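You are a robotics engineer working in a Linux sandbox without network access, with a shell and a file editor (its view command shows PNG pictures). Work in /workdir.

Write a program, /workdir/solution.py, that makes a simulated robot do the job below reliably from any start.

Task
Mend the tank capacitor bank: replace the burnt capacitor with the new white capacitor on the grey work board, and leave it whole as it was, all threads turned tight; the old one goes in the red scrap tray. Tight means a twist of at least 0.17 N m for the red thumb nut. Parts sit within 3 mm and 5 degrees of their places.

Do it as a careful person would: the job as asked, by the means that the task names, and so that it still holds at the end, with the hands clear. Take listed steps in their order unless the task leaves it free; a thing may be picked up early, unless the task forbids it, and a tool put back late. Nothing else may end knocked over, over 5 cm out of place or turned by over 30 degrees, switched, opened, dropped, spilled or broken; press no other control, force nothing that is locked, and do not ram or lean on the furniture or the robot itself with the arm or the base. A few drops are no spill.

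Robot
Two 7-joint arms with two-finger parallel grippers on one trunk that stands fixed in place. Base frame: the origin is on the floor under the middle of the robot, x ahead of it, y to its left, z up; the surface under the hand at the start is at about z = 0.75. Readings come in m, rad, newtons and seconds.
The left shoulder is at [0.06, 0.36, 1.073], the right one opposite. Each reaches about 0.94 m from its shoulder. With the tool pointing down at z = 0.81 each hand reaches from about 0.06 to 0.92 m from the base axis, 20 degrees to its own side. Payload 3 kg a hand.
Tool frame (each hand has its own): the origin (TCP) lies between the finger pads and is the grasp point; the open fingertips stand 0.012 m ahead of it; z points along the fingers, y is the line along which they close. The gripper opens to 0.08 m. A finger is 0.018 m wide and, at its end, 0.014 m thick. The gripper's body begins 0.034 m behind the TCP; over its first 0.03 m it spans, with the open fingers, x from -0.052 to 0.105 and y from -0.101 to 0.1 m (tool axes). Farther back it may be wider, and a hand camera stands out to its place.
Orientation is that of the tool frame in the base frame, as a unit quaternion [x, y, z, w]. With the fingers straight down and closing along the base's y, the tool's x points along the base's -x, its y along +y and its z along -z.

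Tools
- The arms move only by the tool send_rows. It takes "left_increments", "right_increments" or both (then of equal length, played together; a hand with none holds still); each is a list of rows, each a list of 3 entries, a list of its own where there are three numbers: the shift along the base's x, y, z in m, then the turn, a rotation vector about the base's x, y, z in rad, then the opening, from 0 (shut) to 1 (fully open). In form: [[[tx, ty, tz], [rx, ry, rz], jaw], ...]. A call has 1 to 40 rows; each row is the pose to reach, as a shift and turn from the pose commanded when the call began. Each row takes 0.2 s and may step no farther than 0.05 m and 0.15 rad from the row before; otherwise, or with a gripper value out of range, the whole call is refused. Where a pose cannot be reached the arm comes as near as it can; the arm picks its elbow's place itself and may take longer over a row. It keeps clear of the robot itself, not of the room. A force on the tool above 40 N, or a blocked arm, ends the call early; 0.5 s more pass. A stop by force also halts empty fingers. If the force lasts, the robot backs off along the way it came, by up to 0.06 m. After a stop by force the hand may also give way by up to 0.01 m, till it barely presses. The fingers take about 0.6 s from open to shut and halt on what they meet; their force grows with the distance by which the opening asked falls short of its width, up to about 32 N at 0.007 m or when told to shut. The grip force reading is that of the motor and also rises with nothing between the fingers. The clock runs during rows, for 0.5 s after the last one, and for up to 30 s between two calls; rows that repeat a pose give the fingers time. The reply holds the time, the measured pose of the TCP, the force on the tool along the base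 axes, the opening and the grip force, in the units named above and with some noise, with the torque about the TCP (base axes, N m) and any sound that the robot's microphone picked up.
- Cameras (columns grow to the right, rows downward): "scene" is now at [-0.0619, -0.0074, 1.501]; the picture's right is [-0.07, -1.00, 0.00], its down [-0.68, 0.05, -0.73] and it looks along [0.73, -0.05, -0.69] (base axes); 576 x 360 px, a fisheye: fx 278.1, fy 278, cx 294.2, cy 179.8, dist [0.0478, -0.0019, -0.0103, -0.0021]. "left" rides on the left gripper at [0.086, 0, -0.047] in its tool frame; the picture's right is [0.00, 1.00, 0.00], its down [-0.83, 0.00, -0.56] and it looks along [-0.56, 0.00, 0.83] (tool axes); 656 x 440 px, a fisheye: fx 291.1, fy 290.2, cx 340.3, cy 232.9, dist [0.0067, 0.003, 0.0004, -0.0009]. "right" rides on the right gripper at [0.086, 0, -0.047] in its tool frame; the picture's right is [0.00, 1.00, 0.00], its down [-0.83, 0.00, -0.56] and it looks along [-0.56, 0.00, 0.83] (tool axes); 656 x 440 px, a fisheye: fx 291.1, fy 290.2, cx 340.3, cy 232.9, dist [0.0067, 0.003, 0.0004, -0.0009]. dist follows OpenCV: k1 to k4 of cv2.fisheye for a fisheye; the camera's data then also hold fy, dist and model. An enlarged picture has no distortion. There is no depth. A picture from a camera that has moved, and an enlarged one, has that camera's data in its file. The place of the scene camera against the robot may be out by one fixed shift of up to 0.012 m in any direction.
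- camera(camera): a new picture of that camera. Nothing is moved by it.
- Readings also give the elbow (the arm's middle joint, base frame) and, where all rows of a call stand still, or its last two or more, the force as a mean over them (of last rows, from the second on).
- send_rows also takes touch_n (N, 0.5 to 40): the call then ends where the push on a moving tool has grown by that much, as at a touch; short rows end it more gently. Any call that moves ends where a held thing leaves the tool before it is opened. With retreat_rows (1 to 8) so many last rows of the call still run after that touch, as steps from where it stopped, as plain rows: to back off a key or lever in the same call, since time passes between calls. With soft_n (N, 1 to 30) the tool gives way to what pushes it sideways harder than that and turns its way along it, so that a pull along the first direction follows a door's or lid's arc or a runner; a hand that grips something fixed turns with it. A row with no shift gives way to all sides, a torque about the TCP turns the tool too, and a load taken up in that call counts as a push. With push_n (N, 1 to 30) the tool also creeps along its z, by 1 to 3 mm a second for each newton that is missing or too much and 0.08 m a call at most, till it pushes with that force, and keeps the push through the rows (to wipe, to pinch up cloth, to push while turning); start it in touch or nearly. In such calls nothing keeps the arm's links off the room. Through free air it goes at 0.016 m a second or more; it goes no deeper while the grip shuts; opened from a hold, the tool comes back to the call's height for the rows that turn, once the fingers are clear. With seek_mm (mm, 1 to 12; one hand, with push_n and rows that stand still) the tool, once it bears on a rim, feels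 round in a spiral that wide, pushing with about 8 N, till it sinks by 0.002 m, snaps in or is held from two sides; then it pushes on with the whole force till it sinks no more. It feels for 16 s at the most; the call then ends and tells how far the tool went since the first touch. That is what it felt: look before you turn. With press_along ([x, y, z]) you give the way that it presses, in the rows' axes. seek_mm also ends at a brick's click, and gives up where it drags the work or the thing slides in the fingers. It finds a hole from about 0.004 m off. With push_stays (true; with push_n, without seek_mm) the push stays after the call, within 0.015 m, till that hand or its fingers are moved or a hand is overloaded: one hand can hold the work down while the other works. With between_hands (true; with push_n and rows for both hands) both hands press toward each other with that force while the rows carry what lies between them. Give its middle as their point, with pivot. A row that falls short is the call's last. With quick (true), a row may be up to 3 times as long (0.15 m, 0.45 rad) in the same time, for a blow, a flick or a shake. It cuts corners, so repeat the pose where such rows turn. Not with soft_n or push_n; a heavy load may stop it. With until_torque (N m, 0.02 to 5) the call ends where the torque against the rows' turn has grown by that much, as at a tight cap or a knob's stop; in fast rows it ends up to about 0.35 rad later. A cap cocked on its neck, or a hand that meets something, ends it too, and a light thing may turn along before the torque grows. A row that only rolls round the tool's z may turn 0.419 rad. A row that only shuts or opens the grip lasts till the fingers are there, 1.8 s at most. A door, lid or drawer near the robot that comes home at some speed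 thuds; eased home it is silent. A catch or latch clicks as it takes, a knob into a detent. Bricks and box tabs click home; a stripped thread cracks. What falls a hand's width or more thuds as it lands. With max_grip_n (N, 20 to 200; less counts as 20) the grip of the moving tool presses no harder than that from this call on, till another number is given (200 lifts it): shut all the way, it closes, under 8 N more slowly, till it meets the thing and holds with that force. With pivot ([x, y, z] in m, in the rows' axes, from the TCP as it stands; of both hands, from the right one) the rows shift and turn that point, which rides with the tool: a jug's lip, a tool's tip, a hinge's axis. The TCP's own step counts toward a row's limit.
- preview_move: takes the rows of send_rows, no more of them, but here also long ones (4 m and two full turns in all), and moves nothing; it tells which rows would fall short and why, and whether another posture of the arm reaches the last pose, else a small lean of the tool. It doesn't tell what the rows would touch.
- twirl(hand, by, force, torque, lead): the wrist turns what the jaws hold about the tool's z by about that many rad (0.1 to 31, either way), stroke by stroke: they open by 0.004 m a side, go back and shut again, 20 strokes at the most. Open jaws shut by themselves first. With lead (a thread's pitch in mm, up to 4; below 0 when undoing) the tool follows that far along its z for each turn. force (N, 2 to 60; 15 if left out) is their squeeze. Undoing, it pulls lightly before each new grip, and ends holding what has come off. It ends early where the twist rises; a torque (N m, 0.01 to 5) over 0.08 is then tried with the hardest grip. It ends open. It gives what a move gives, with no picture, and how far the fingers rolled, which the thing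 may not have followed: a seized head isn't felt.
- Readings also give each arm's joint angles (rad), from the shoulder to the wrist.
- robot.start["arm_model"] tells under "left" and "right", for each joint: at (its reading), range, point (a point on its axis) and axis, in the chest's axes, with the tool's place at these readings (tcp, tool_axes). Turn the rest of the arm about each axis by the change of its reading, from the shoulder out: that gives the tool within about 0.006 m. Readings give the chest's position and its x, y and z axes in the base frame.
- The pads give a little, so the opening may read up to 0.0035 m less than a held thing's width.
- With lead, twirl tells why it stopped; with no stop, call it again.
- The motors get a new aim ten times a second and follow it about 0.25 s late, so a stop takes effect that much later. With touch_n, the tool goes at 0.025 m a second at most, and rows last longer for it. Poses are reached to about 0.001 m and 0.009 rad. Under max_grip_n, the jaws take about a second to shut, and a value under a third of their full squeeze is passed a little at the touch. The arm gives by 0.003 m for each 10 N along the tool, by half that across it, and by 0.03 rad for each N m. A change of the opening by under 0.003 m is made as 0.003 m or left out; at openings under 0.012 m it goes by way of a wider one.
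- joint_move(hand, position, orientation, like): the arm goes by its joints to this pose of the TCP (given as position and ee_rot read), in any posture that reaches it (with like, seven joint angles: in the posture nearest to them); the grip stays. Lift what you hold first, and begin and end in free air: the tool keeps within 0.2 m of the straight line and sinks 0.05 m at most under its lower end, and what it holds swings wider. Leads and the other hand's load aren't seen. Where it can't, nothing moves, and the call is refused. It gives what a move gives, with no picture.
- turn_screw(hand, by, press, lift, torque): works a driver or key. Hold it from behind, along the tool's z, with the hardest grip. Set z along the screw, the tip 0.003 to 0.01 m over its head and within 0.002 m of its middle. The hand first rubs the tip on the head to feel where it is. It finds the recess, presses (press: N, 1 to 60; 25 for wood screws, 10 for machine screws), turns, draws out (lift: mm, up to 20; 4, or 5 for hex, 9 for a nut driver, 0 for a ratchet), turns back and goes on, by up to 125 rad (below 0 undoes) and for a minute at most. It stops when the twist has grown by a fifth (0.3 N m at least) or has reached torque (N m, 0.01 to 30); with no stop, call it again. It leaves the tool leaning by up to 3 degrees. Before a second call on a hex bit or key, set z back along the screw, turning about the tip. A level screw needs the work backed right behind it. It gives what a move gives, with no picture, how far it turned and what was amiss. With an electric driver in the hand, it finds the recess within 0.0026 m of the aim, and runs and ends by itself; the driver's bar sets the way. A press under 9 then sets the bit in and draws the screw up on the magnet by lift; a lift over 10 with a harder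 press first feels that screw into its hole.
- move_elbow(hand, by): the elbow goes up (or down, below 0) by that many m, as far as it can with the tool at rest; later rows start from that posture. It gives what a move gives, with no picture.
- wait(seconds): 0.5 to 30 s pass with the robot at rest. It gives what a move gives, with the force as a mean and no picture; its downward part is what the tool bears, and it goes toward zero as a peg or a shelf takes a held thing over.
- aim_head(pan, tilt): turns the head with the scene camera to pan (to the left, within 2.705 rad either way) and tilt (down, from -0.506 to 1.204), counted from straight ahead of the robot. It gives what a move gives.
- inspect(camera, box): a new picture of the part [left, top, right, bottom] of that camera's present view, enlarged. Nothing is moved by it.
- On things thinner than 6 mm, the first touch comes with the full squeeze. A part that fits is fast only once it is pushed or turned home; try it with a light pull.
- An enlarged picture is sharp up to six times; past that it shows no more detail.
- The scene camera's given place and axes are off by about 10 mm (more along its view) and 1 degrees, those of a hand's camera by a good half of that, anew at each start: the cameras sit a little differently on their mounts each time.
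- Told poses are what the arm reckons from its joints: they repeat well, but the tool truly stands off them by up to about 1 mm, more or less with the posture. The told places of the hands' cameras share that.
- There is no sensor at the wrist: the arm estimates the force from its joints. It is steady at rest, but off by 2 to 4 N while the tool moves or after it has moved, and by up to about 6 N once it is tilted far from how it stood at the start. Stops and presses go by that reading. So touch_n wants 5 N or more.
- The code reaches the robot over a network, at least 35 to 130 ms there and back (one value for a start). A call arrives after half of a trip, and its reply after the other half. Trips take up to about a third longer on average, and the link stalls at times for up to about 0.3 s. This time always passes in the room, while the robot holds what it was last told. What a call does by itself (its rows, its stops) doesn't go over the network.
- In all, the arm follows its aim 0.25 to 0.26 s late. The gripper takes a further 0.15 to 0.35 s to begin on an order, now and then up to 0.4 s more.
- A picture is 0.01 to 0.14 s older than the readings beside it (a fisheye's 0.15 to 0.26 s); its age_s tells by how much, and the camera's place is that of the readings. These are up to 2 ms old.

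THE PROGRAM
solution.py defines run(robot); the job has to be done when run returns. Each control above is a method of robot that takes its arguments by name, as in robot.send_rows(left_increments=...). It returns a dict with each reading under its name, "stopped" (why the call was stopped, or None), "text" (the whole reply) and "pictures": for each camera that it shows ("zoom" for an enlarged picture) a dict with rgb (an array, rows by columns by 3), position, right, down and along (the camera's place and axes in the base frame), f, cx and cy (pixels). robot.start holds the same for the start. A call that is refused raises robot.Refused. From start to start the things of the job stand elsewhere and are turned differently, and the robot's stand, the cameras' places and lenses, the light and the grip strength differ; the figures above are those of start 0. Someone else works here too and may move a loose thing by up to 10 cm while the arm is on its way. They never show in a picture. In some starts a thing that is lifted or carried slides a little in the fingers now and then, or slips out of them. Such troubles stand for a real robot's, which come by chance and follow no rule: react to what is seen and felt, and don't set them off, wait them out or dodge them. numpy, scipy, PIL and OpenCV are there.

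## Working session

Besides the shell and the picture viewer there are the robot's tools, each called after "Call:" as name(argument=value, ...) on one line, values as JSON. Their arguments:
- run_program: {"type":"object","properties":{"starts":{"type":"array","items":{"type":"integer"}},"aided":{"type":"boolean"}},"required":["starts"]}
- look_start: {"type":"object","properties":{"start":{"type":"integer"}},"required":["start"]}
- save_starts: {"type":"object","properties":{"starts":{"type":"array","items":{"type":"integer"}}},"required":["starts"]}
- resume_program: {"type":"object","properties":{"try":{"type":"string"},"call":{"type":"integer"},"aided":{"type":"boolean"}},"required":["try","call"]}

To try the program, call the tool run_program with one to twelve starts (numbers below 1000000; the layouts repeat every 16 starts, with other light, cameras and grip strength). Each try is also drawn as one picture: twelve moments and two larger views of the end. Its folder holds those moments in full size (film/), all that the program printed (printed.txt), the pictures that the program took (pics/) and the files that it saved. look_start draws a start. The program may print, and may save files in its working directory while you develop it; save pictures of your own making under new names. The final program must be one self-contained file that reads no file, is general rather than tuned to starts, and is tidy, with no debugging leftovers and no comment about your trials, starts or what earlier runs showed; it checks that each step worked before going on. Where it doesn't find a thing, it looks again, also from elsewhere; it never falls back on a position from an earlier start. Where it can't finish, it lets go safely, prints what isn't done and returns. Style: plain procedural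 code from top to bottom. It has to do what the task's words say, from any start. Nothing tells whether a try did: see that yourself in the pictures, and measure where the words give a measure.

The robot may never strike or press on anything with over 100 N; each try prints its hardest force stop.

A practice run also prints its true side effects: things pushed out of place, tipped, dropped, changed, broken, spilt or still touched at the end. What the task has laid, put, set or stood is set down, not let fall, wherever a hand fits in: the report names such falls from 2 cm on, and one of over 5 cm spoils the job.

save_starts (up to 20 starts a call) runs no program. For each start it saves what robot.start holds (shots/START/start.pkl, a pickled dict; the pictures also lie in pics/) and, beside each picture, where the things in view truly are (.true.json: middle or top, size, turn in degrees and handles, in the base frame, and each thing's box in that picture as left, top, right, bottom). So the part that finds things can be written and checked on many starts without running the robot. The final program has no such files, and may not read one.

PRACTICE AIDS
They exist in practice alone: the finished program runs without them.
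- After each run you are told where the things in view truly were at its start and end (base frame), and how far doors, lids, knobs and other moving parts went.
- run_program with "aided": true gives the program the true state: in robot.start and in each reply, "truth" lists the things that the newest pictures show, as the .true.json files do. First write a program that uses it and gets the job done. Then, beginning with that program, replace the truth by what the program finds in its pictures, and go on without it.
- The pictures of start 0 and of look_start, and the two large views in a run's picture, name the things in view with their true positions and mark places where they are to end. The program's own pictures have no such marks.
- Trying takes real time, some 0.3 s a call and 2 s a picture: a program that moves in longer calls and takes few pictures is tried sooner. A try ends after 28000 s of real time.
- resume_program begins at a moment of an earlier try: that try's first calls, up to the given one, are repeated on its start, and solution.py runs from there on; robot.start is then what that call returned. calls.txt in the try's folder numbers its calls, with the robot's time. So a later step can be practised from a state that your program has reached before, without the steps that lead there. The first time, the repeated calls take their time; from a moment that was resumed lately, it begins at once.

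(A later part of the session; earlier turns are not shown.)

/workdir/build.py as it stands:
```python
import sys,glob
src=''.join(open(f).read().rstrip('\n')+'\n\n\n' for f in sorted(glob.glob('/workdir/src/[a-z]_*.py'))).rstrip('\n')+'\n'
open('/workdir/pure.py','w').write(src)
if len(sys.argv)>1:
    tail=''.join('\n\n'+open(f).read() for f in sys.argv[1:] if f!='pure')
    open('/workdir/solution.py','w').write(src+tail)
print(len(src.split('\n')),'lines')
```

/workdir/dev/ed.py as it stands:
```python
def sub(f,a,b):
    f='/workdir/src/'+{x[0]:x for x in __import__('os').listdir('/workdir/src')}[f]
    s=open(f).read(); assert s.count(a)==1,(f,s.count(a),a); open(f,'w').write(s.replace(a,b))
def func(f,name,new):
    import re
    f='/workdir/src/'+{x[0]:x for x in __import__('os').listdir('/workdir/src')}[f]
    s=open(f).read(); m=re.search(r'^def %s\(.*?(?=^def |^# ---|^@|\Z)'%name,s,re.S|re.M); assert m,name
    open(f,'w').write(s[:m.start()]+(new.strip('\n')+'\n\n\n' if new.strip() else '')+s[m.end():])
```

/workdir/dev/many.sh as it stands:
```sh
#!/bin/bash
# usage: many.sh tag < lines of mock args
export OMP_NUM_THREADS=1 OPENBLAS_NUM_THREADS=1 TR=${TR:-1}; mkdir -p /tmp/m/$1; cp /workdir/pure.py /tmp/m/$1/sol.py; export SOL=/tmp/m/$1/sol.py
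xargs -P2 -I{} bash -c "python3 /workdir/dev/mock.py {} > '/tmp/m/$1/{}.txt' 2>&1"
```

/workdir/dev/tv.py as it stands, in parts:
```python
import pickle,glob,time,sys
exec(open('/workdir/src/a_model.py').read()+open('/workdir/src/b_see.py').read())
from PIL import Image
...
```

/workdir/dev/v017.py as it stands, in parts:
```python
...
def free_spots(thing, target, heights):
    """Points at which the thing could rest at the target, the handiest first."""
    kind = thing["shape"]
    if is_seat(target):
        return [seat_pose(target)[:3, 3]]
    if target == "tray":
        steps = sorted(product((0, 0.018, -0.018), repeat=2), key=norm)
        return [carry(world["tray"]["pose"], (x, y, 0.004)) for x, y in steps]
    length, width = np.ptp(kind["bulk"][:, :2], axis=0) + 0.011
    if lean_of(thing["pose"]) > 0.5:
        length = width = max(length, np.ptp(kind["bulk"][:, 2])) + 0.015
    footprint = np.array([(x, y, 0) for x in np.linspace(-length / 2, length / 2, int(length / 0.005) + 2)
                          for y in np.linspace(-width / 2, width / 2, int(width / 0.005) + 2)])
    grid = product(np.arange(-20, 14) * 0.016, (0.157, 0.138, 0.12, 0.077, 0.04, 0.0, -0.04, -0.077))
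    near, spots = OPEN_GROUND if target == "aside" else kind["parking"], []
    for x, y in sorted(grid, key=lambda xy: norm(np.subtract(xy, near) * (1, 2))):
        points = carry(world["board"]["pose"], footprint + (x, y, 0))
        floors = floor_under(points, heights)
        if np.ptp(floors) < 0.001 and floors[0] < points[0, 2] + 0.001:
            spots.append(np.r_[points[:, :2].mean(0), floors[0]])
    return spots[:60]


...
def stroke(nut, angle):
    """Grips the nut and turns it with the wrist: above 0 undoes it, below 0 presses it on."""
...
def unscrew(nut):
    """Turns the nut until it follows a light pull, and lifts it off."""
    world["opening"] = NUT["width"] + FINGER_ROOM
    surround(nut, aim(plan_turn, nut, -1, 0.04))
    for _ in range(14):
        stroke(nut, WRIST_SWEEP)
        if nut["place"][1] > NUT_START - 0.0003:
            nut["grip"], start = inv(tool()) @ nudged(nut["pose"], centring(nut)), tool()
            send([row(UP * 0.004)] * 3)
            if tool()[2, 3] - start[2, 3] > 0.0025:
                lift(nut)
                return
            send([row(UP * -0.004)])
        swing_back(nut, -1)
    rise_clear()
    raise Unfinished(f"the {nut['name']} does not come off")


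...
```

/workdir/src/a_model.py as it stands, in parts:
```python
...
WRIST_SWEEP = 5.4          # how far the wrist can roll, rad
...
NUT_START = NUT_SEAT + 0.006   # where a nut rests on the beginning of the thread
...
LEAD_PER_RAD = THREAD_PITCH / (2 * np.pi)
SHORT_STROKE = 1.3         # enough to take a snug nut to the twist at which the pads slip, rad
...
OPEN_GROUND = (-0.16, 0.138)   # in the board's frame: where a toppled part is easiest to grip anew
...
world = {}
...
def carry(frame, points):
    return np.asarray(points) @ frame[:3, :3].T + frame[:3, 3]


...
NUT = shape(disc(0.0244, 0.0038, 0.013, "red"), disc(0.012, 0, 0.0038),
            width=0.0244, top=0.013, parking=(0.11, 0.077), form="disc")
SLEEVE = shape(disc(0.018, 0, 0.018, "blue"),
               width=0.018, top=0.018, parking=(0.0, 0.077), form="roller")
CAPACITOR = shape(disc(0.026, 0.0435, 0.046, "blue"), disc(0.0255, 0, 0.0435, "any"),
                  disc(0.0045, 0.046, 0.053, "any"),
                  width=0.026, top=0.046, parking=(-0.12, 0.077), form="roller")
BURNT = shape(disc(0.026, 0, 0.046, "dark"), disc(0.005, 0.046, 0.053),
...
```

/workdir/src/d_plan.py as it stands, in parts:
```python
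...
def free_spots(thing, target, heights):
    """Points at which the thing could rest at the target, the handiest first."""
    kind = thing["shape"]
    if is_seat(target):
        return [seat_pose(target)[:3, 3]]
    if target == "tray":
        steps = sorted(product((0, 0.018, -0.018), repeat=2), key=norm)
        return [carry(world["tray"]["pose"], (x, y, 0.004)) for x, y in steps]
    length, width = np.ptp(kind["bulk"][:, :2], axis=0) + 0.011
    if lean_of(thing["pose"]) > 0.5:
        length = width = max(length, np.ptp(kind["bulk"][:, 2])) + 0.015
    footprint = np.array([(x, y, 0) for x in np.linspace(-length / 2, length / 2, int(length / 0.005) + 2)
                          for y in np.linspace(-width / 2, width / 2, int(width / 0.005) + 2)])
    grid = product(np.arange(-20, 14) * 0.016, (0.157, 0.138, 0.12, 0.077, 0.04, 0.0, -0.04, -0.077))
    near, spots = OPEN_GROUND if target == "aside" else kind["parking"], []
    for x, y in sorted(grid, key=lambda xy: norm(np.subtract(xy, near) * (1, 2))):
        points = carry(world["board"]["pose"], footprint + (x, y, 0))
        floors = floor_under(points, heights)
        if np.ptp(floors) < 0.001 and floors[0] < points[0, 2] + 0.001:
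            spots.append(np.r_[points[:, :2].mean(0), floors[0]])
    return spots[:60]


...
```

```bash
cd /workdir; cat > /tmp/e1.py <<'EOF'
exec(open('/workdir/dev/ed.py').read())
sub('f','''    for _ in range(14):
        stroke(nut, WRIST_SWEEP)
''','''    for _ in range(24):
        stroke(nut, np.clip((NUT_START - nut["place"][1]) / LEAD_PER_RAD + 0.3, SHORT_STROKE, WRIST_SWEEP))
''')
sub('a','parking=(0.11, 0.077), form="disc"','parking=(0.096, 0.077), form="disc"')
sub('a','parking=(0.0, 0.077), form="roller"','parking=(0.032, 0.077), form="roller"')
s=open('/workdir/src/a_model.py').read().replace('parking=(-0.12, 0.077)','parking=(0.12, 0.077)'); open('/workdir/src/a_model.py','w').write(s)
sub('d','''    near, spots = OPEN_GROUND if target == "aside" else kind["parking"], []
''','''    side = np.sign(carry(inv(world["board"]["pose"]), thing["pose"][:3, 3])[0])
    near, spots = OPEN_GROUND if target == "aside" else np.multiply(kind["parking"], (side, 1)), []
''')
EOF
python3 /tmp/e1.py; python3 build.py; for i in 0 1 5 14; do echo $i $i; done | dev/many.sh a1; tail -qn1 /tmp/m/a1/*.txt; grep -h "release\|touch\|CRASH" "/tmp/m/a1/0 0.txt"; cat dev/tracer.py; cat dev/rec.py
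```

```text
1356 lines
VERDICT ok t 706 own cpu 11 pictures 57
VERDICT ok t 685 own cpu 11 pictures 56
VERDICT ok t 690 own cpu 11 pictures 54
VERDICT ok t 682 own cpu 10 pictures 54
   [mock 24] touch ['nut0']
   [mock 118] touch ['board']
   [mock 119] release nut0 [-112.   77.   -0.] fall -0.3 lean 0.00
   [mock 211] touch ['board']
   [mock 212] release nut1 [112.  78.  -0.] fall -0.1 lean 0.00
   [mock 230] touch ['table']
   [mock 231] release guard [ -0. 157.  -6.] fall 0.2 lean 0.00
   [mock 262] touch ['board']
   [mock 263] release sleeve0 [-144.   77.   -0.] fall -0.1 lean 0.00
   [mock 283] touch ['board']
   [mock 284] release sleeve1 [48. 77. -0.] fall -0.3 lean 0.00
   [mock 302] touch ['table']
   [mock 303] release bar [  0. 121.  -6.] fall 0.1 lean 0.00
   [mock 322] touch ['tray']
   [mock 323] release burnt [-206.  -32.    4.] fall -0.0 lean 0.00
   [mock 344] release new seat fall -1.0 lean 0.00
   [mock 366] release bar seat fall -0.8 lean 0.00
   [mock 386] touch ['bar', 'seat']
   [mock 387] release sleeve1 seat fall -1.2 lean 0.00
   [mock 414] release sleeve0 seat fall -0.9 lean 0.00
   [mock 436] release guard seat fall -1.2 lean 0.00
   [mock 454] release nut1 seat fall -0.9 lean 0.00
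   [mock 472] release nut0 seat fall -0.9 lean 0.00
import numpy as np
from numpy.linalg import inv
TRUE=np.eye(4); TRUE[:2,:2]=np.sqrt(.5)*np.array([[1,-1],[1,1]]); TRUE[:3,3]=(0.7636,0.0567,0.756)
def fmt(v):
    if isinstance(v,np.ndarray) and v.shape==(4,4):
        L=inv(TRUE)@v; return '<%.1f %.1f %.1f y%.1f l%.1f>'%(*(L[:3,3]*1e3),np.degrees(np.arctan2(L[1,0],L[0,0])),np.degrees(np.arccos(min(1,abs(L[2,2])))))
    if isinstance(v,dict): return v.get('name','pic')
    if isinstance(v,(float,np.floating)): return '%.4g'%v
    if isinstance(v,(tuple,list)): return '('+','.join(fmt(x) for x in v[:4])+')'
    if isinstance(v,np.ndarray): return str(v.round(3)) if v.size<7 else 'array'
    return getattr(v,'__name__',str(v))
def attach(S,level=1,file=None,count=lambda:''):
    W=S.world; st=dict(share=None)
    def out(*a): print('%6.1f'%W['reading']['t'],count(),*a,flush=True,file=file)
    def wrap(name,before=False,extra=None,when=None):
        if not hasattr(S,name): return
        f=getattr(S,name)
        def g(*a,**k):
            if before: out('>',name,*[fmt(x) for x in a])
            r=f(*a,**k)
            if not before and (when is None or when(r,a)): out('  ',name,*[fmt(x) for x in a if not (isinstance(x,dict) and 'rgb' in x)],'=',fmt(r),extra(*a) if extra else '')
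            return r
        g.__name__=name; setattr(S,name,g)
    f=S.fit
    def fit(*a,**k):
        r=f(*a,**k); st['share']=r[1]; st['fit']=r[0]; return r
    S.fit=fit
    for n in ('transfer','find','refind_bank','run_down','tighten','withdraw'): wrap(n,True)
    wrap('survey_bank',extra=lambda *a:'%s mount %s share %s gain %s'%(fmt(W['base']['pose']),(W['mount']*1e3).round(1),fmt(st['share']),(W['gain']*255).round(2)))
    wrap('gauge_height',extra=lambda *a:'table %.4f'%W['table']); wrap('bank_in'); wrap('darkest')
    wrap('spot',extra=lambda t,p:fmt(t['pose'])+' board '+fmt(W['board']['pose']))
    wrap('examine',extra=lambda t,g:fmt(t['pose'])+' '+fmt(t['place'])); wrap('search',when=lambda r,a:r[0] is not None)
    wrap('height_on_stud')
    wrap('sink',when=lambda r,a:len(a)>1 or r>0.002,extra=lambda *a:'F%s'%W['reading']['left_wrist_force'])
    wrap('track_bank',extra=lambda p:fmt(st['fit'])+' '+fmt(st['share']),when=lambda r,a:level>1 or (st['share'] or 0)<0.75)
    wrap('track',extra=lambda t,p:fmt(t['pose'])+' '+fmt(st['share']),when=lambda r,a:level>2 or (st['share'] is not None and st['share']<0.6))
    if level>1:
        wrap('track_load',extra=lambda p:'grip %s'%(W['held']['grip'][:3,3]*1e3).round(1)); wrap('aim')
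        wrap('lift',extra=lambda t:'grip %s'%(t['grip'][:3,3]*1e3).round(1))
import pickle as _pk, time as _tm, traceback as _tb
class _G:
    def __getattr__(s,n):
        if n in globals(): return globals()[n]
        raise AttributeError(n)
    def __setattr__(s,n,v): globals()[n]=v
def _pack(r):
    r=dict(r); r['pictures']={k:dict(p,rgb=cv2.imencode('.png',np.ascontiguousarray(p['rgb']))[1]) for k,p in (r.get('pictures') or {}).items()}; return r
class _Rec:
    def __init__(s,robot):
        s.robot=robot; s.start=robot.start; s.Refused=robot.Refused; s.f=open('log.pkl','wb'); _pk.dump(('start',{},_pack(robot.start)),s.f); s.n=0
    def __getattr__(s,name):
        f=getattr(s.robot,name)
        def g(**k):
            s.n+=1
            try: r=f(**k)
            except s.Refused as e:
                _pk.dump((name,k,dict(refused=str(e))),s.f); s.f.flush(); raise
            _pk.dump((name,k,_pack(r)),s.f); s.f.flush(); return r
        return g
_run=run
def run(robot):
    R=_Rec(robot); f=open('trace.txt','w')
    attach(_G(),2,f,lambda:R.n)
    try: _run(R)
    except Exception: print(_tb.format_exc()[-900:])
    print('t',world['reading']['t'],'cpu',round(_tm.process_time()))
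```

```bash
cd /workdir; sed -i 's/0\.077)/0.08)/g' src/a_model.py; sed -i 's/0.12, 0.077, 0.04, 0.0, -0.04, -0.077/0.12, 0.08, 0.04, 0.0, -0.04, -0.08/' src/d_plan.py; grep -n "0\.08)" src/*.py | head; python3 build.py; for i in 0 1 5 14; do echo $i $i; done | dev/many.sh a1; tail -qn1 /tmp/m/a1/*.txt; grep -h "release" /tmp/m/a1/*.txt | grep -v seat
```

```text
src/a_model.py:185:            width=0.0244, top=0.013, parking=(0.096, 0.08), form="disc")
src/a_model.py:187:               width=0.018, top=0.018, parking=(0.032, 0.08), form="roller")
src/a_model.py:190:                  width=0.026, top=0.046, parking=(0.12, 0.08), form="roller")
src/a_model.py:192:              width=0.026, top=0.046, parking=(0.12, 0.08), form="roller")
src/d_plan.py:72:    grid = product(np.arange(-20, 14) * 0.016, (0.157, 0.138, 0.12, 0.08, 0.04, 0.0, -0.04, -0.08))
src/g_run.py:32:    points = carry(world["board"]["pose"], list(product(np.linspace(-0.25, 0.25, 40), (0.06, 0.07, 0.08), [0])))
1356 lines
VERDICT ok t 698 own cpu 13 pictures 58
VERDICT ok t 692 own cpu 13 pictures 59
VERDICT ok t 686 own cpu 12 pictures 56
VERDICT ok t 681 own cpu 12 pictures 54
   [mock 119] release nut0 [-96.  80.  -0.] fall -0.3 lean 0.00
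   [mock 212] release nut1 [96. 81. -0.] fall -0.1 lean 0.00
   [mock 231] release guard [ -0. 157.  -6.] fall 0.2 lean 0.00
   [mock 256] release sleeve0 [-128.   80.   -0.] fall -0.2 lean 0.00
   [mock 284] release sleeve1 [ 31. 121.  -6.] fall -0.1 lean 0.00
   [mock 303] release bar [-80. 119.  -6.] fall -0.2 lean 0.00
   [mock 323] release burnt [-206.  -33.    4.] fall 0.2 lean 0.00
   [mock 119] release nut0 [-95.  81.  -0.] fall -0.1 lean 0.00
   [mock 212] release nut1 [96. 80. -0.] fall 0.1 lean 0.00
   [mock 231] release guard [ -0. 157.  -6.] fall 0.2 lean 0.00
   [mock 250] release sleeve0 [-32.  81.  -0.] fall 0.1 lean 0.00
   [mock 275] release sleeve1 [32. 80. -0.] fall -0.2 lean 0.00
   [mock 294] release bar [ -0. 120.  -6.] fall -0.0 lean 0.00
   [mock 314] release burnt [-255.   35.    4.] fall 0.0 lean 0.00
   [mock 119] release nut0 [-96.  79.  -0.] fall 0.0 lean 0.00
   [mock 213] release nut1 [96. 80. -0.] fall -0.1 lean 0.00
   [mock 231] release guard [ -1. 157.  -6.] fall -0.1 lean 0.00
   [mock 250] release sleeve0 [-31.  80.  -0.] fall -0.3 lean 0.00
   [mock 269] release sleeve1 [32. 80. -0.] fall -0.1 lean 0.00
   [mock 288] release bar [ -0. 120.  -6.] fall -0.1 lean 0.00
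   [mock 308] release burnt [-237.  -36.    4.] fall -0.0 lean 0.00
   [mock 117] release nut0 [-97. 120.  -6.] fall -0.0 lean 0.00
   [mock 209] release nut1 [95. 80. -0.] fall -0.1 lean 0.00
   [mock 227] release guard [  0. 157.  -6.] fall 0.2 lean 0.00
   [mock 246] release sleeve0 [-32.  80.  -0.] fall -0.0 lean 0.00
   [mock 266] release sleeve1 [31. 80. -0.] fall 0.1 lean 0.00
   [mock 284] release bar [ 32. 120.  -6.] fall -0.2 lean 0.00
   [mock 304] release burnt [-193.   46.    4.] fall -0.3 lean 0.00
```

```bash
cd /workdir; python3 build.py dev/tracer.py dev/rec.py; cp pure.py dev/v018.py
```

```text
1356 lines
```

Call:
run_program(starts=[44,45,46,47,48,49,50,51,52,53,54,55], aided=true)

```text
start 44: the program ran to its end; ended at 725 s after 321 calls; force stops 0; side effects: none; picture: runs/018_start44/film.png
truly, at the start (base frame, m): white capacitor middle [0.802, 0.095, 0.796], turned -135.0 degrees; white capacitor middle [0.776, 0.069, 0.796], turned -135.0 degrees; white capacitor middle [0.664, 0.057, 0.782], turned 66.0 degrees; white capacitor middle [0.725, 0.018, 0.796], turned -135.0 degrees; copper bus bar middle [0.764, 0.057, 0.824], turned -135.0 degrees; blue spacer sleeve middle [0.823, 0.116, 0.828], turned -135.0 degrees; blue spacer sleeve middle [0.704, -0.003, 0.828], turned -135.0 degrees; yellow guard middle [0.764, 0.057, 0.846], turned -135.0 degrees; red thumb nut middle [0.823, 0.116, 0.847], turned -135.0 degrees; red thumb nut middle [0.704, -0.003, 0.847], turned -135.0 degrees; burnt capacitor middle [0.751, 0.044, 0.796], turned -135.0 degrees; red scrap tray top [0.595, -0.057, 0.76], turned -18.0 degrees; tank bank leaflet middle [0.827, -0.184, 0.883], turned -135.0 degrees; red scrap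 tray middle [0.595, -0.057, 0.77], turned -18.0 degrees; capacitor bank base middle [0.764, 0.057, 0.806], turned -135.0 degrees; grey work board middle [0.764, 0.057, 0.758], turned -135.0 degrees
truly, at the end (base frame, m): white capacitor middle [0.801, 0.098, 0.796], turned -134.0 degrees; white capacitor middle [0.775, 0.071, 0.796], turned -134.0 degrees; white capacitor middle [0.75, 0.045, 0.796], turned 7.0 degrees; white capacitor middle [0.726, 0.02, 0.796], turned -134.0 degrees; copper bus bar middle [0.763, 0.058, 0.824], turned -134.0 degrees; blue spacer sleeve middle [0.704, -0.002, 0.828], turned 179.0 degrees; yellow guard middle [0.762, 0.059, 0.846], turned -134.0 degrees; red thumb nut middle [0.821, 0.119, 0.847], turned 102.0 degrees; red thumb nut middle [0.704, -0.002, 0.847], turned 49.0 degrees; burnt capacitor middle [0.595, -0.056, 0.786], turned -75.0 degrees; red scrap tray top [0.595, -0.057, 0.76], turned -18.0 degrees; capacitor bank base middle [0.763, 0.058, 0.806], turned -134.0 degrees; grey work board middle [0.764, 0.056, 0.758], turned -135.0 degrees; red scrap tray middle [0.595, -0.057, 0.77], turned -18.0 degrees; tank bank leaflet middle [0.827, -0.184, 0.883], turned -135.0 degrees; supply lead plug middle [0.98, 0.031, 0.753], turned -135.0 degrees
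The bank is mended.
t 724.7 cpu 16

start 45: the program ran to its end; ended at 698 s after 336 calls; force stops 0; side effects: none; picture: runs/018_start45/film.png
truly, at the start (base frame, m): white capacitor middle [0.802, 0.095, 0.796], turned -135.0 degrees; white capacitor middle [0.776, 0.069, 0.796], turned -135.0 degrees; white capacitor middle [0.615, 0.004, 0.782], turned -35.0 degrees; white capacitor middle [0.725, 0.019, 0.796], turned -135.0 degrees; copper bus bar middle [0.764, 0.057, 0.824], turned -135.0 degrees; blue spacer sleeve middle [0.823, 0.116, 0.828], turned -135.0 degrees; blue spacer sleeve middle [0.704, -0.003, 0.828], turned -135.0 degrees; yellow guard middle [0.764, 0.057, 0.846], turned -135.0 degrees; red thumb nut middle [0.823, 0.116, 0.847], turned -135.0 degrees; red thumb nut middle [0.704, -0.003, 0.847], turned -135.0 degrees; burnt capacitor middle [0.751, 0.044, 0.796], turned -135.0 degrees; red scrap tray top [0.559, -0.099, 0.76], turned -135.0 degrees; tank bank leaflet middle [0.827, -0.183, 0.883], turned -135.0 degrees; red scrap tray middle [0.559, -0.099, 0.77], turned -135.0 degrees; capacitor bank base middle [0.764, 0.057, 0.806], turned -135.0 degrees; grey work board middle [0.764, 0.057, 0.758], turned -135.0 degrees
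truly, at the end (base frame, m): white capacitor middle [0.803, 0.097, 0.796], turned -135.0 degrees; white capacitor middle [0.778, 0.071, 0.796], turned -134.0 degrees; white capacitor middle [0.752, 0.045, 0.796], turned -94.0 degrees; white capacitor middle [0.727, 0.02, 0.796], turned -134.0 degrees; copper bus bar middle [0.765, 0.058, 0.824], turned -134.0 degrees; blue spacer sleeve middle [0.824, 0.118, 0.828], turned -166.0 degrees; blue spacer sleeve middle [0.706, -0.001, 0.828], turned 151.0 degrees; yellow guard middle [0.765, 0.058, 0.846], turned -135.0 degrees; red thumb nut middle [0.824, 0.118, 0.847], turned 58.0 degrees; red thumb nut middle [0.706, -0.002, 0.847], turned 58.0 degrees; burnt capacitor middle [0.56, -0.099, 0.786], turned -75.0 degrees; red scrap tray top [0.559, -0.099, 0.76], turned -135.0 degrees; capacitor bank base middle [0.765, 0.058, 0.806], turned -135.0 degrees; grey work board middle [0.764, 0.057, 0.758], turned -135.0 degrees; tank bank leaflet middle [0.827, -0.183, 0.883], turned -135.0 degrees; red scrap tray middle [0.559, -0.099, 0.77], turned -135.0 degrees
truly, parts that move: bench supply voltage knob turns from 0 (shut) to 270 (open) degrees: 0 at the start, 0 to 0 on the way, 0 at the end
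The bank is mended.
t 698.0 cpu 16

start 46: the program ran to its end; ended at 792 s after 353 calls; force stops 0; side effects: none; picture: runs/018_start46/film.png
truly, at the start (base frame, m): white capacitor middle [0.802, 0.095, 0.796], turned -135.0 degrees; white capacitor middle [0.776, 0.069, 0.796], turned -135.0 degrees; white capacitor middle [0.744, -0.086, 0.782], turned -149.0 degrees; white capacitor middle [0.725, 0.018, 0.796], turned -135.0 degrees; copper bus bar middle [0.764, 0.057, 0.824], turned -135.0 degrees; blue spacer sleeve middle [0.823, 0.116, 0.828], turned -135.0 degrees; blue spacer sleeve middle [0.704, -0.003, 0.828], turned -135.0 degrees; yellow guard middle [0.764, 0.057, 0.846], turned -135.0 degrees; red thumb nut middle [0.823, 0.116, 0.847], turned -135.0 degrees; red thumb nut middle [0.704, -0.003, 0.847], turned -135.0 degrees; burnt capacitor middle [0.751, 0.044, 0.796], turned -135.0 degrees; red scrap tray top [0.622, -0.136, 0.76], turned -46.0 degrees; red scrap tray middle [0.622, -0.136, 0.77], turned -46.0 degrees; tank bank leaflet middle [0.827, -0.184, 0.883], turned -135.0 degrees; capacitor bank base middle [0.764, 0.057, 0.806], turned -135.0 degrees; grey work board middle [0.764, 0.057, 0.758], turned -135.0 degrees
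truly, at the end (base frame, m): white capacitor middle [0.803, 0.097, 0.796], turned -135.0 degrees; white capacitor middle [0.778, 0.071, 0.796], turned -134.0 degrees; white capacitor middle [0.753, 0.045, 0.796], turned -73.0 degrees; white capacitor middle [0.727, 0.02, 0.796], turned -134.0 degrees; copper bus bar middle [0.765, 0.058, 0.824], turned -134.0 degrees; blue spacer sleeve middle [0.824, 0.117, 0.828], turned -179.0 degrees; blue spacer sleeve middle [0.706, -0.002, 0.828], turned 180.0 degrees; yellow guard middle [0.764, 0.057, 0.846], turned -135.0 degrees; red thumb nut middle [0.823, 0.118, 0.847], turned 101.0 degrees; red thumb nut middle [0.706, -0.002, 0.847], turned 80.0 degrees; burnt capacitor middle [0.624, -0.136, 0.786], turned -75.0 degrees; red scrap tray top [0.623, -0.135, 0.76], turned -46.0 degrees; capacitor bank base middle [0.765, 0.058, 0.806], turned -134.0 degrees; grey work board middle [0.764, 0.057, 0.758], turned -135.0 degrees; tank bank leaflet middle [0.827, -0.184, 0.883], turned -135.0 degrees; red scrap tray middle [0.623, -0.135, 0.77], turned -46.0 degrees
truly, parts that move: bench supply current limit knob turns from 0 (shut) to 270 (open) degrees: 135 at the start, 135 to 135 on the way, 135 at the end
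The bank is mended.
t 792.3 cpu 17

start 47: the program ran to its end; ended at 738 s after 331 calls; force stops 0; side effects: none; picture: runs/018_start47/film.png
truly, at the start (base frame, m): white capacitor middle [0.802, 0.095, 0.796], turned -135.0 degrees; white capacitor middle [0.776, 0.069, 0.796], turned -135.0 degrees; white capacitor middle [0.689, -0.124, 0.782], turned 26.0 degrees; white capacitor middle [0.725, 0.019, 0.796], turned -135.0 degrees; copper bus bar middle [0.764, 0.057, 0.824], turned -135.0 degrees; blue spacer sleeve middle [0.823, 0.116, 0.828], turned -135.0 degrees; blue spacer sleeve middle [0.704, -0.003, 0.828], turned -135.0 degrees; yellow guard middle [0.764, 0.057, 0.846], turned -135.0 degrees; red thumb nut middle [0.823, 0.116, 0.847], turned -135.0 degrees; red thumb nut middle [0.704, -0.003, 0.847], turned -135.0 degrees; burnt capacitor middle [0.751, 0.044, 0.796], turned -135.0 degrees; red scrap tray top [0.559, -0.099, 0.76], turned -135.0 degrees; red scrap tray middle [0.559, -0.099, 0.77], turned -135.0 degrees; tank bank leaflet middle [0.827, -0.183, 0.883], turned -135.0 degrees
truly, at the end (base frame, m): white capacitor middle [0.797, 0.099, 0.796], turned -133.0 degrees; white capacitor middle [0.773, 0.073, 0.796], turned -133.0 degrees; white capacitor middle [0.749, 0.047, 0.796], turned -31.0 degrees; white capacitor middle [0.725, 0.02, 0.796], turned -132.0 degrees; copper bus bar middle [0.761, 0.06, 0.824], turned -133.0 degrees; blue spacer sleeve middle [0.818, 0.122, 0.828], turned -178.0 degrees; blue spacer sleeve middle [0.704, -0.002, 0.827], turned -139.0 degrees; yellow guard middle [0.761, 0.059, 0.846], turned -133.0 degrees; red thumb nut middle [0.818, 0.122, 0.847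], turned 103.0 degrees; red thumb nut middle [0.704, -0.002, 0.847], turned -84.0 degrees; burnt capacitor middle [0.558, -0.101, 0.786], turned -75.0 degrees; red scrap tray top [0.559, -0.1, 0.76], turned -135.0 degrees; capacitor bank base middle [0.761, 0.06, 0.806], turned -133.0 degrees; grey work board middle [0.764, 0.056, 0.758], turned -135.0 degrees; tank bank leaflet middle [0.827, -0.183, 0.883], turned -135.0 degrees; red scrap tray middle [0.559, -0.1, 0.77], turned -135.0 degrees
truly, parts that move: bench supply current limit knob turns from 0 (shut) to 270 (open) degrees: 135 at the start, 135 to 135 on the way, 135 at the end; bench supply voltage knob turns from 0 (shut) to 270 (open) degrees: 0 at the start, 0 to 0 on the way, 0 at the end
The bank is mended.
t 738.4 cpu 19

start 48: the program ran to its end; ended at 791 s after 377 calls; force stops 0; side effects: none; picture: runs/018_start48/film.png
truly, at the start (base frame, m): white capacitor middle [0.802, 0.095, 0.796], turned -135.0 degrees; white capacitor middle [0.776, 0.069, 0.796], turned -135.0 degrees; white capacitor middle [0.697, 0.091, 0.782], turned -169.0 degrees; white capacitor middle [0.725, 0.019, 0.796], turned -135.0 degrees; copper bus bar middle [0.764, 0.057, 0.824], turned -135.0 degrees; blue spacer sleeve middle [0.704, -0.003, 0.828], turned -135.0 degrees; yellow guard middle [0.764, 0.057, 0.846], turned -135.0 degrees; red thumb nut middle [0.823, 0.116, 0.847], turned -135.0 degrees; red thumb nut middle [0.704, -0.003, 0.847], turned -135.0 degrees; burnt capacitor middle [0.751, 0.044, 0.796], turned -135.0 degrees; red scrap tray top [0.641, -0.112, 0.76], turned -99.0 degrees; red scrap tray middle [0.641, -0.112, 0.77], turned -99.0 degrees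; tank bank leaflet middle [0.827, -0.183, 0.883], turned -135.0 degrees
truly, at the end (base frame, m): white capacitor middle [0.803, 0.097, 0.796], turned -137.0 degrees; white capacitor middle [0.778, 0.07, 0.796], turned -134.0 degrees; white capacitor middle [0.753, 0.044, 0.796], turned 131.0 degrees; white capacitor middle [0.728, 0.019, 0.796], turned -134.0 degrees; copper bus bar middle [0.765, 0.058, 0.824], turned -134.0 degrees; blue spacer sleeve middle [0.824, 0.118, 0.828], turned -150.0 degrees; blue spacer sleeve middle [0.707, -0.003, 0.828], turned 176.0 degrees; yellow guard middle [0.766, 0.058, 0.846], turned -134.0 degrees; red thumb nut middle [0.824, 0.118, 0.847], turned 99.0 degrees; red thumb nut middle [0.707, -0.003, 0.847], turned 97.0 degrees; burnt capacitor middle [0.642, -0.112, 0.786], turned -75.0 degrees; red scrap tray top [0.641, -0.112, 0.76], turned -99.0 degrees; capacitor bank base middle [0.765, 0.058, 0.806], turned -134.0 degrees; grey work board middle [0.764, 0.056, 0.758], turned -135.0 degrees; tank bank leaflet middle [0.827, -0.183, 0.883], turned -135.0 degrees; red scrap tray middle [0.641, -0.112, 0.77], turned -99.0 degrees
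truly, parts that move: bench supply current limit knob turns from 0 (shut) to 270 (open) degrees: 135 at the start, 135 to 135 on the way, 135 at the end
Looking for the bus bar again: it slipped out of the fingers.
Looking for the bus bar again: it slipped out of the fingers.
The bank is mended.
t 790.8 cpu 30

start 49: the program ran to its end; ended at 711 s after 335 calls; force stops 0; side effects: none; picture: runs/018_start49/film.png
truly, at the start (base frame, m): white capacitor middle [0.802, 0.095, 0.796], turned -135.0 degrees; white capacitor middle [0.776, 0.069, 0.796], turned -135.0 degrees; white capacitor middle [0.83, 0.013, 0.782], turned -85.0 degrees; white capacitor middle [0.725, 0.019, 0.796], turned -135.0 degrees; copper bus bar middle [0.764, 0.057, 0.824], turned -135.0 degrees; blue spacer sleeve middle [0.823, 0.116, 0.828], turned -135.0 degrees; blue spacer sleeve middle [0.704, -0.003, 0.828], turned -135.0 degrees; yellow guard middle [0.764, 0.057, 0.846], turned -135.0 degrees; red thumb nut middle [0.823, 0.116, 0.847], turned -135.0 degrees; red thumb nut middle [0.704, -0.003, 0.847], turned -135.0 degrees; burnt capacitor middle [0.751, 0.044, 0.796], turned -135.0 degrees; red scrap tray top [0.559, -0.099, 0.76], turned -135.0 degrees; tank bank leaflet middle [0.83, -0.187, 0.883], turned -136.0 degrees; red scrap tray middle [0.559, -0.099, 0.77], turned -135.0 degrees; gate transformer board middle [0.838, -0.444, 0.764], turned 40.0 degrees; pulse rate knob middle [0.865, -0.499, 0.762], turned to 0.0 degrees (shut 0.0, open 270.0)
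truly, at the end (base frame, m): white capacitor middle [0.803, 0.096, 0.796], turned -135.0 degrees; white capacitor middle [0.778, 0.07, 0.796], turned -135.0 degrees; white capacitor middle [0.753, 0.044, 0.796], turned -25.0 degrees; white capacitor middle [0.728, 0.019, 0.796], turned -134.0 degrees; copper bus bar middle [0.765, 0.057, 0.824], turned -134.0 degrees; blue spacer sleeve middle [0.824, 0.116, 0.828], turned -179.0 degrees; blue spacer sleeve middle [0.706, -0.002, 0.828], turned 180.0 degrees; yellow guard middle [0.765, 0.056, 0.846], turned -135.0 degrees; red thumb nut middle [0.824, 0.117, 0.847], turned 100.0 degrees; red thumb nut middle [0.706, -0.003, 0.847], turned 49.0 degrees; burnt capacitor middle [0.56, -0.1, 0.786], turned -75.0 degrees; red scrap tray top [0.559, -0.099, 0.76], turned -135.0 degrees; capacitor bank base middle [0.765, 0.057, 0.806], turned -135.0 degrees; grey work board middle [0.764, 0.057, 0.758], turned -135.0 degrees; tank bank leaflet middle [0.83, -0.187, 0.883], turned -136.0 degrees; red scrap tray middle [0.559, -0.099, 0.77], turned -135.0 degrees
truly, parts that move: pulse rate knob turns from 0 (shut) to 270 (open) degrees: 0 at the start, 0 to 0 on the way, 0 at the end
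The bank is mended.
t 710.9 cpu 20

start 50: the program ran to its end; ended at 393 s after 212 calls; force stops 0; side effects: none; picture: runs/018_start50/film.png
truly, at the start (base frame, m): white capacitor middle [0.802, 0.095, 0.796], turned -135.0 degrees; white capacitor middle [0.776, 0.069, 0.796], turned -135.0 degrees; white capacitor middle [0.667, -0.073, 0.782], turned 123.0 degrees; white capacitor middle [0.725, 0.019, 0.796], turned -135.0 degrees; copper bus bar middle [0.764, 0.057, 0.824], turned -135.0 degrees; blue spacer sleeve middle [0.823, 0.116, 0.828], turned -135.0 degrees; blue spacer sleeve middle [0.704, -0.003, 0.828], turned -135.0 degrees; yellow guard middle [0.764, 0.057, 0.846], turned -135.0 degrees; red thumb nut middle [0.823, 0.116, 0.847], turned -135.0 degrees; red thumb nut middle [0.704, -0.003, 0.847], turned -135.0 degrees; burnt capacitor middle [0.751, 0.044, 0.796], turned -135.0 degrees; red scrap tray top [0.559, -0.099, 0.76], turned -135.0 degrees; red scrap tray middle [0.559, -0.099, 0.77], turned -135.0 degrees; tank bank leaflet middle [0.827, -0.183, 0.883], turned -135.0 degrees; capacitor bank base middle [0.764, 0.057, 0.806], turned -135.0 degrees; grey work board middle [0.764, 0.057, 0.758], turned -135.0 degrees
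truly, at the end (base frame, m): white capacitor middle [0.803, 0.095, 0.796], turned -135.0 degrees; white capacitor middle [0.777, 0.07, 0.796], turned -135.0 degrees; white capacitor middle [0.661, -0.045, 0.769], turned -139.0 degrees; white capacitor middle [0.726, 0.019, 0.796], turned -135.0 degrees; copper bus bar middle [0.68, 0.142, 0.758], turned -135.0 degrees; blue spacer sleeve middle [0.731, 0.135, 0.765], turned -134.0 degrees; blue spacer sleeve middle [0.685, 0.091, 0.765], turned -137.0 degrees; yellow guard middle [0.653, 0.167, 0.759], turned -135.0 degrees; red thumb nut middle [0.776, 0.181, 0.762], turned 99.0 degrees; red thumb nut middle [0.64, 0.045, 0.762], turned 155.0 degrees; burnt capacitor middle [0.56, -0.099, 0.786], turned -77.0 degrees; red scrap tray top [0.559, -0.099, 0.76], turned -135.0 degrees; red scrap tray middle [0.559, -0.099, 0.77], turned -135.0 degrees; capacitor bank base middle [0.764, 0.057, 0.806], turned -135.0 degrees; grey work board middle [0.764, 0.057, 0.758], turned -135.0 degrees; tank bank leaflet middle [0.827, -0.183, 0.883], turned -135.0 degrees
Looking for the new capacitor again: it slipped out of the fingers.
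Looking for the new capacitor again: it is not where it was.
Looking for the new capacitor again: it is not where it was.
Stopped: there is no place to put the new capacitor down. Not done: fitting the new capacitor, putting the bank together, tightening the nuts.
t 393.0 cpu 22

start 51: the program ran to its end; ended at 721 s after 340 calls; force stops 0; side effects: none; picture: runs/018_start51/film.png
truly, at the start (base frame, m): white capacitor middle [0.802, 0.095, 0.796], turned -135.0 degrees; white capacitor middle [0.776, 0.069, 0.796], turned -135.0 degrees; white capacitor middle [0.645, -0.123, 0.782], turned 136.0 degrees; white capacitor middle [0.725, 0.019, 0.796], turned -135.0 degrees; copper bus bar middle [0.764, 0.057, 0.824], turned -135.0 degrees; blue spacer sleeve middle [0.823, 0.116, 0.828], turned -135.0 degrees; blue spacer sleeve middle [0.704, -0.003, 0.828], turned -135.0 degrees; yellow guard middle [0.764, 0.057, 0.846], turned -135.0 degrees; red thumb nut middle [0.823, 0.116, 0.847], turned -135.0 degrees; red thumb nut middle [0.704, -0.003, 0.847], turned -135.0 degrees; burnt capacitor middle [0.751, 0.044, 0.796], turned -135.0 degrees; red scrap tray top [0.559, -0.099, 0.76], turned -135.0 degrees; tank bank leaflet middle [0.827, -0.183, 0.883], turned -135.0 degrees; red scrap tray middle [0.559, -0.099, 0.77], turned -135.0 degrees; gate transformer board middle [0.838, -0.444, 0.764], turned 40.0 degrees
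truly, at the end (base frame, m): white capacitor middle [0.797, 0.1, 0.796], turned -133.0 degrees; white capacitor middle [0.772, 0.074, 0.796], turned -133.0 degrees; white capacitor middle [0.749, 0.048, 0.796], turned -147.0 degrees; white capacitor middle [0.724, 0.021, 0.796], turned -132.0 degrees; copper bus bar middle [0.76, 0.061, 0.824], turned -133.0 degrees; blue spacer sleeve middle [0.817, 0.122, 0.828], turned -180.0 degrees; blue spacer sleeve middle [0.703, -0.001, 0.827], turned -163.0 degrees; yellow guard middle [0.76, 0.06, 0.846], turned -133.0 degrees; red thumb nut middle [0.818, 0.122, 0.848], turned 171.0 degrees; red thumb nut middle [0.703, -0.001, 0.847], turned -7.0 degrees; burnt capacitor middle [0.558, -0.099, 0.786], turned -74.0 degrees; red scrap tray top [0.559, -0.099, 0.76], turned -135.0 degrees; capacitor bank base middle [0.761, 0.061, 0.806], turned -133.0 degrees; grey work board middle [0.764, 0.056, 0.758], turned -135.0 degrees; tank bank leaflet middle [0.827, -0.183, 0.883], turned -135.0 degrees; red scrap tray middle [0.559, -0.099, 0.77], turned -135.0 degrees
truly, parts that move: bench supply voltage knob turns from 0 (shut) to 270 (open) degrees: 0 at the start, 0 to 0 on the way, 0 at the end
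The bank is mended.
t 720.8 cpu 20

start 52: the program ran to its end; ended at 729 s after 337 calls; force stops 0; side effects: none; picture: runs/018_start52/film.png
truly, at the start (base frame, m): white capacitor middle [0.802, 0.095, 0.796], turned -135.0 degrees; white capacitor middle [0.776, 0.069, 0.796], turned -135.0 degrees; white capacitor middle [0.75, 0.164, 0.782], turned -9.0 degrees; white capacitor middle [0.725, 0.019, 0.796], turned -135.0 degrees; copper bus bar middle [0.764, 0.057, 0.824], turned -135.0 degrees; blue spacer sleeve middle [0.823, 0.116, 0.828], turned -135.0 degrees; blue spacer sleeve middle [0.704, -0.003, 0.828], turned -135.0 degrees; yellow guard middle [0.764, 0.057, 0.846], turned -135.0 degrees; red thumb nut middle [0.823, 0.116, 0.847], turned -135.0 degrees; red thumb nut middle [0.704, -0.003, 0.847], turned -135.0 degrees; burnt capacitor middle [0.751, 0.044, 0.796], turned -135.0 degrees; red scrap tray top [0.61, -0.146, 0.76], turned 115.0 degrees; red scrap tray middle [0.61, -0.146, 0.77], turned 115.0 degrees; tank bank leaflet middle [0.827, -0.183, 0.883], turned -135.0 degrees
truly, at the end (base frame, m): white capacitor middle [0.801, 0.098, 0.796], turned -134.0 degrees; white capacitor middle [0.775, 0.071, 0.796], turned -134.0 degrees; white capacitor middle [0.751, 0.046, 0.796], turned -67.0 degrees; white capacitor middle [0.726, 0.019, 0.796], turned -133.0 degrees; copper bus bar middle [0.763, 0.059, 0.824], turned -133.0 degrees; blue spacer sleeve middle [0.821, 0.119, 0.828], turned -176.0 degrees; blue spacer sleeve middle [0.705, -0.002, 0.828], turned -159.0 degrees; yellow guard middle [0.763, 0.058, 0.846], turned -134.0 degrees; red thumb nut middle [0.821, 0.119, 0.847],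 turned 42.0 degrees; red thumb nut middle [0.705, -0.002, 0.847], turned 49.0 degrees; burnt capacitor middle [0.61, -0.149, 0.786], turned -75.0 degrees; red scrap tray top [0.611, -0.147, 0.76], turned 115.0 degrees; capacitor bank base middle [0.763, 0.059, 0.806], turned -134.0 degrees; grey work board middle [0.764, 0.056, 0.758], turned -135.0 degrees; tank bank leaflet middle [0.827, -0.183, 0.883], turned -135.0 degrees; red scrap tray middle [0.611, -0.147, 0.77], turned 115.0 degrees
truly, parts that move: bench supply voltage knob turns from 0 (shut) to 270 (open) degrees: 0 at the start, 0 to 0 on the way, 0 at the end
The bank is mended.
t 729.2 cpu 19

start 53: the program ran to its end; ended at 690 s after 322 calls; force stops 0; side effects: none; picture: runs/018_start53/film.png
truly, at the start (base frame, m): white capacitor middle [0.802, 0.095, 0.796], turned -135.0 degrees; white capacitor middle [0.776, 0.069, 0.796], turned -135.0 degrees; white capacitor middle [0.642, -0.158, 0.782], turned -144.0 degrees; white capacitor middle [0.725, 0.019, 0.796], turned -135.0 degrees; copper bus bar middle [0.764, 0.057, 0.824], turned -135.0 degrees; blue spacer sleeve middle [0.704, -0.003, 0.828], turned -135.0 degrees; yellow guard middle [0.764, 0.057, 0.846], turned -135.0 degrees; red thumb nut middle [0.823, 0.116, 0.847], turned -135.0 degrees; red thumb nut middle [0.704, -0.003, 0.847], turned -135.0 degrees; burnt capacitor middle [0.751, 0.044, 0.796], turned -135.0 degrees; red scrap tray top [0.595, -0.047, 0.76], turned -110.0 degrees; red scrap tray middle [0.595, -0.047, 0.77], turned -110.0 degrees; tank bank leaflet middle [0.82, -0.196, 0.883], turned -136.0 degrees; capacitor bank base middle [0.764, 0.057, 0.806], turned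 -135.0 degrees
truly, at the end (base frame, m): white capacitor middle [0.805, 0.098, 0.796], turned -136.0 degrees; white capacitor middle [0.779, 0.073, 0.796], turned -136.0 degrees; white capacitor middle [0.754, 0.048, 0.796], turned 157.0 degrees; white capacitor middle [0.728, 0.023, 0.796], turned -135.0 degrees; copper bus bar middle [0.766, 0.061, 0.824], turned -135.0 degrees; blue spacer sleeve middle [0.826, 0.118, 0.828], turned 150.0 degrees; blue spacer sleeve middle [0.706, 0.002, 0.828], turned 176.0 degrees; yellow guard middle [0.766, 0.06, 0.846], turned -136.0 degrees; red thumb nut middle [0.826, 0.119, 0.847], turned 98.0 degrees; red thumb nut middle [0.706, 0.001, 0.847], turned -1.0 degrees; burnt capacitor middle [0.598, -0.046, 0.786], turned -76.0 degrees; red scrap tray top [0.596, -0.047, 0.76], turned -110.0 degrees; capacitor bank base middle [0.766, 0.06, 0.806], turned -135.0 degrees; grey work board middle [0.765, 0.057, 0.758], turned -135.0 degrees; red scrap tray middle [0.596, -0.047, 0.77], turned -110.0 degrees; tank bank leaflet middle [0.82, -0.196, 0.883], turned -136.0 degrees
truly, parts that move: bench supply voltage knob turns from 0 (shut) to 270 (open) degrees: 0 at the start, 0 to 0 on the way, 0 at the end
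The bank is mended.
t 690.0 cpu 20

start 54: the program ran to its end; ended at 745 s after 351 calls; force stops 0; side effects: none; picture: runs/018_start54/film.png
truly, at the start (base frame, m): white capacitor middle [0.802, 0.095, 0.796], turned -135.0 degrees; white capacitor middle [0.776, 0.069, 0.796], turned -135.0 degrees; white capacitor middle [0.6, -0.025, 0.782], turned -9.0 degrees; white capacitor middle [0.725, 0.019, 0.796], turned -135.0 degrees; copper bus bar middle [0.764, 0.057, 0.824], turned -135.0 degrees; blue spacer sleeve middle [0.704, -0.003, 0.828], turned -135.0 degrees; yellow guard middle [0.764, 0.057, 0.846], turned -135.0 degrees; red thumb nut middle [0.823, 0.116, 0.847], turned -135.0 degrees; red thumb nut middle [0.704, -0.003, 0.847], turned -135.0 degrees; burnt capacitor middle [0.751, 0.044, 0.796], turned -135.0 degrees; red scrap tray top [0.559, -0.099, 0.76], turned -135.0 degrees; red scrap tray middle [0.559, -0.099, 0.77], turned -135.0 degrees; tank bank leaflet middle [0.841, -0.166, 0.883], turned -135.0 degrees
truly, at the end (base frame, m): white capacitor middle [0.797, 0.098, 0.796], turned -133.0 degrees; white capacitor middle [0.773, 0.072, 0.796], turned -133.0 degrees; white capacitor middle [0.748, 0.046, 0.796], turned -67.0 degrees; white capacitor middle [0.724, 0.019, 0.796], turned -133.0 degrees; copper bus bar middle [0.76, 0.059, 0.824], turned -133.0 degrees; blue spacer sleeve middle [0.818, 0.12, 0.828], turned 178.0 degrees; blue spacer sleeve middle [0.703, -0.002, 0.828], turned -83.0 degrees; yellow guard middle [0.76, 0.059, 0.846], turned -133.0 degrees; red thumb nut middle [0.818, 0.121, 0.847], turned 101.0 degrees; red thumb nut middle [0.703, -0.002, 0.847], turned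 25.0 degrees; burnt capacitor middle [0.558, -0.1, 0.786], turned -75.0 degrees; red scrap tray top [0.559, -0.1, 0.76], turned -135.0 degrees; capacitor bank base middle [0.76, 0.059, 0.806], turned -133.0 degrees; grey work board middle [0.764, 0.056, 0.758], turned -135.0 degrees; tank bank leaflet middle [0.841, -0.166, 0.883], turned -135.0 degrees; red scrap tray middle [0.559, -0.1, 0.77], turned -135.0 degrees
truly, parts that move: bench supply current limit knob turns from 0 (shut) to 270 (open) degrees: 135 at the start, 135 to 135 on the way, 135 at the end
The bank is mended.
t 744.8 cpu 18

start 55: the program ran to its end; ended at 740 s after 368 calls; force stops 0; side effects: none; picture: runs/018_start55/film.png
truly, at the start (base frame, m): white capacitor middle [0.802, 0.095, 0.796], turned -135.0 degrees; white capacitor middle [0.776, 0.069, 0.796], turned -135.0 degrees; white capacitor middle [0.641, -0.027, 0.782], turned 0.0 degrees; white capacitor middle [0.725, 0.018, 0.796], turned -135.0 degrees; copper bus bar middle [0.764, 0.057, 0.824], turned -135.0 degrees; blue spacer sleeve middle [0.823, 0.116, 0.828], turned -135.0 degrees; blue spacer sleeve middle [0.704, -0.003, 0.828], turned -135.0 degrees; yellow guard middle [0.764, 0.057, 0.846], turned -135.0 degrees; red thumb nut middle [0.823, 0.116, 0.847], turned -135.0 degrees; red thumb nut middle [0.704, -0.003, 0.847], turned -135.0 degrees; burnt capacitor middle [0.751, 0.044, 0.796], turned -135.0 degrees; red scrap tray top [0.559, -0.099, 0.76], turned -135.0 degrees; red scrap tray middle [0.559, -0.099, 0.77], turned -135.0 degrees; tank bank leaflet middle [0.816, -0.204, 0.883], turned -135.0 degrees; capacitor bank base middle [0.764, 0.057, 0.806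], turned -135.0 degrees; grey work board middle [0.764, 0.057, 0.758], turned -135.0 degrees
truly, at the end (base frame, m): white capacitor middle [0.802, 0.095, 0.796], turned -135.0 degrees; white capacitor middle [0.776, 0.07, 0.796], turned -135.0 degrees; white capacitor middle [0.75, 0.045, 0.796], turned -73.0 degrees; white capacitor middle [0.725, 0.019, 0.796], turned -135.0 degrees; copper bus bar middle [0.763, 0.058, 0.824], turned -135.0 degrees; blue spacer sleeve middle [0.823, 0.116, 0.828], turned 179.0 degrees; blue spacer sleeve middle [0.703, -0.002, 0.828], turned -111.0 degrees; yellow guard middle [0.763, 0.057, 0.846], turned -136.0 degrees; red thumb nut middle [0.823, 0.116, 0.847], turned 97.0 degrees; red thumb nut middle [0.703, -0.002, 0.847], turned 48.0 degrees; burnt capacitor middle [0.56, -0.099, 0.786], turned -75.0 degrees; red scrap tray top [0.559, -0.099, 0.76], turned -135.0 degrees; capacitor bank base middle [0.763, 0.057, 0.806], turned -135.0 degrees; grey work board middle [0.764, 0.057, 0.758], turned -135.0 degrees; tank bank leaflet middle [0.816, -0.204, 0.883], turned -135.0 degrees; red scrap tray middle [0.559, -0.099, 0.77], turned -135.0 degrees
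The bank is mended.
t 739.9 cpu 18
```

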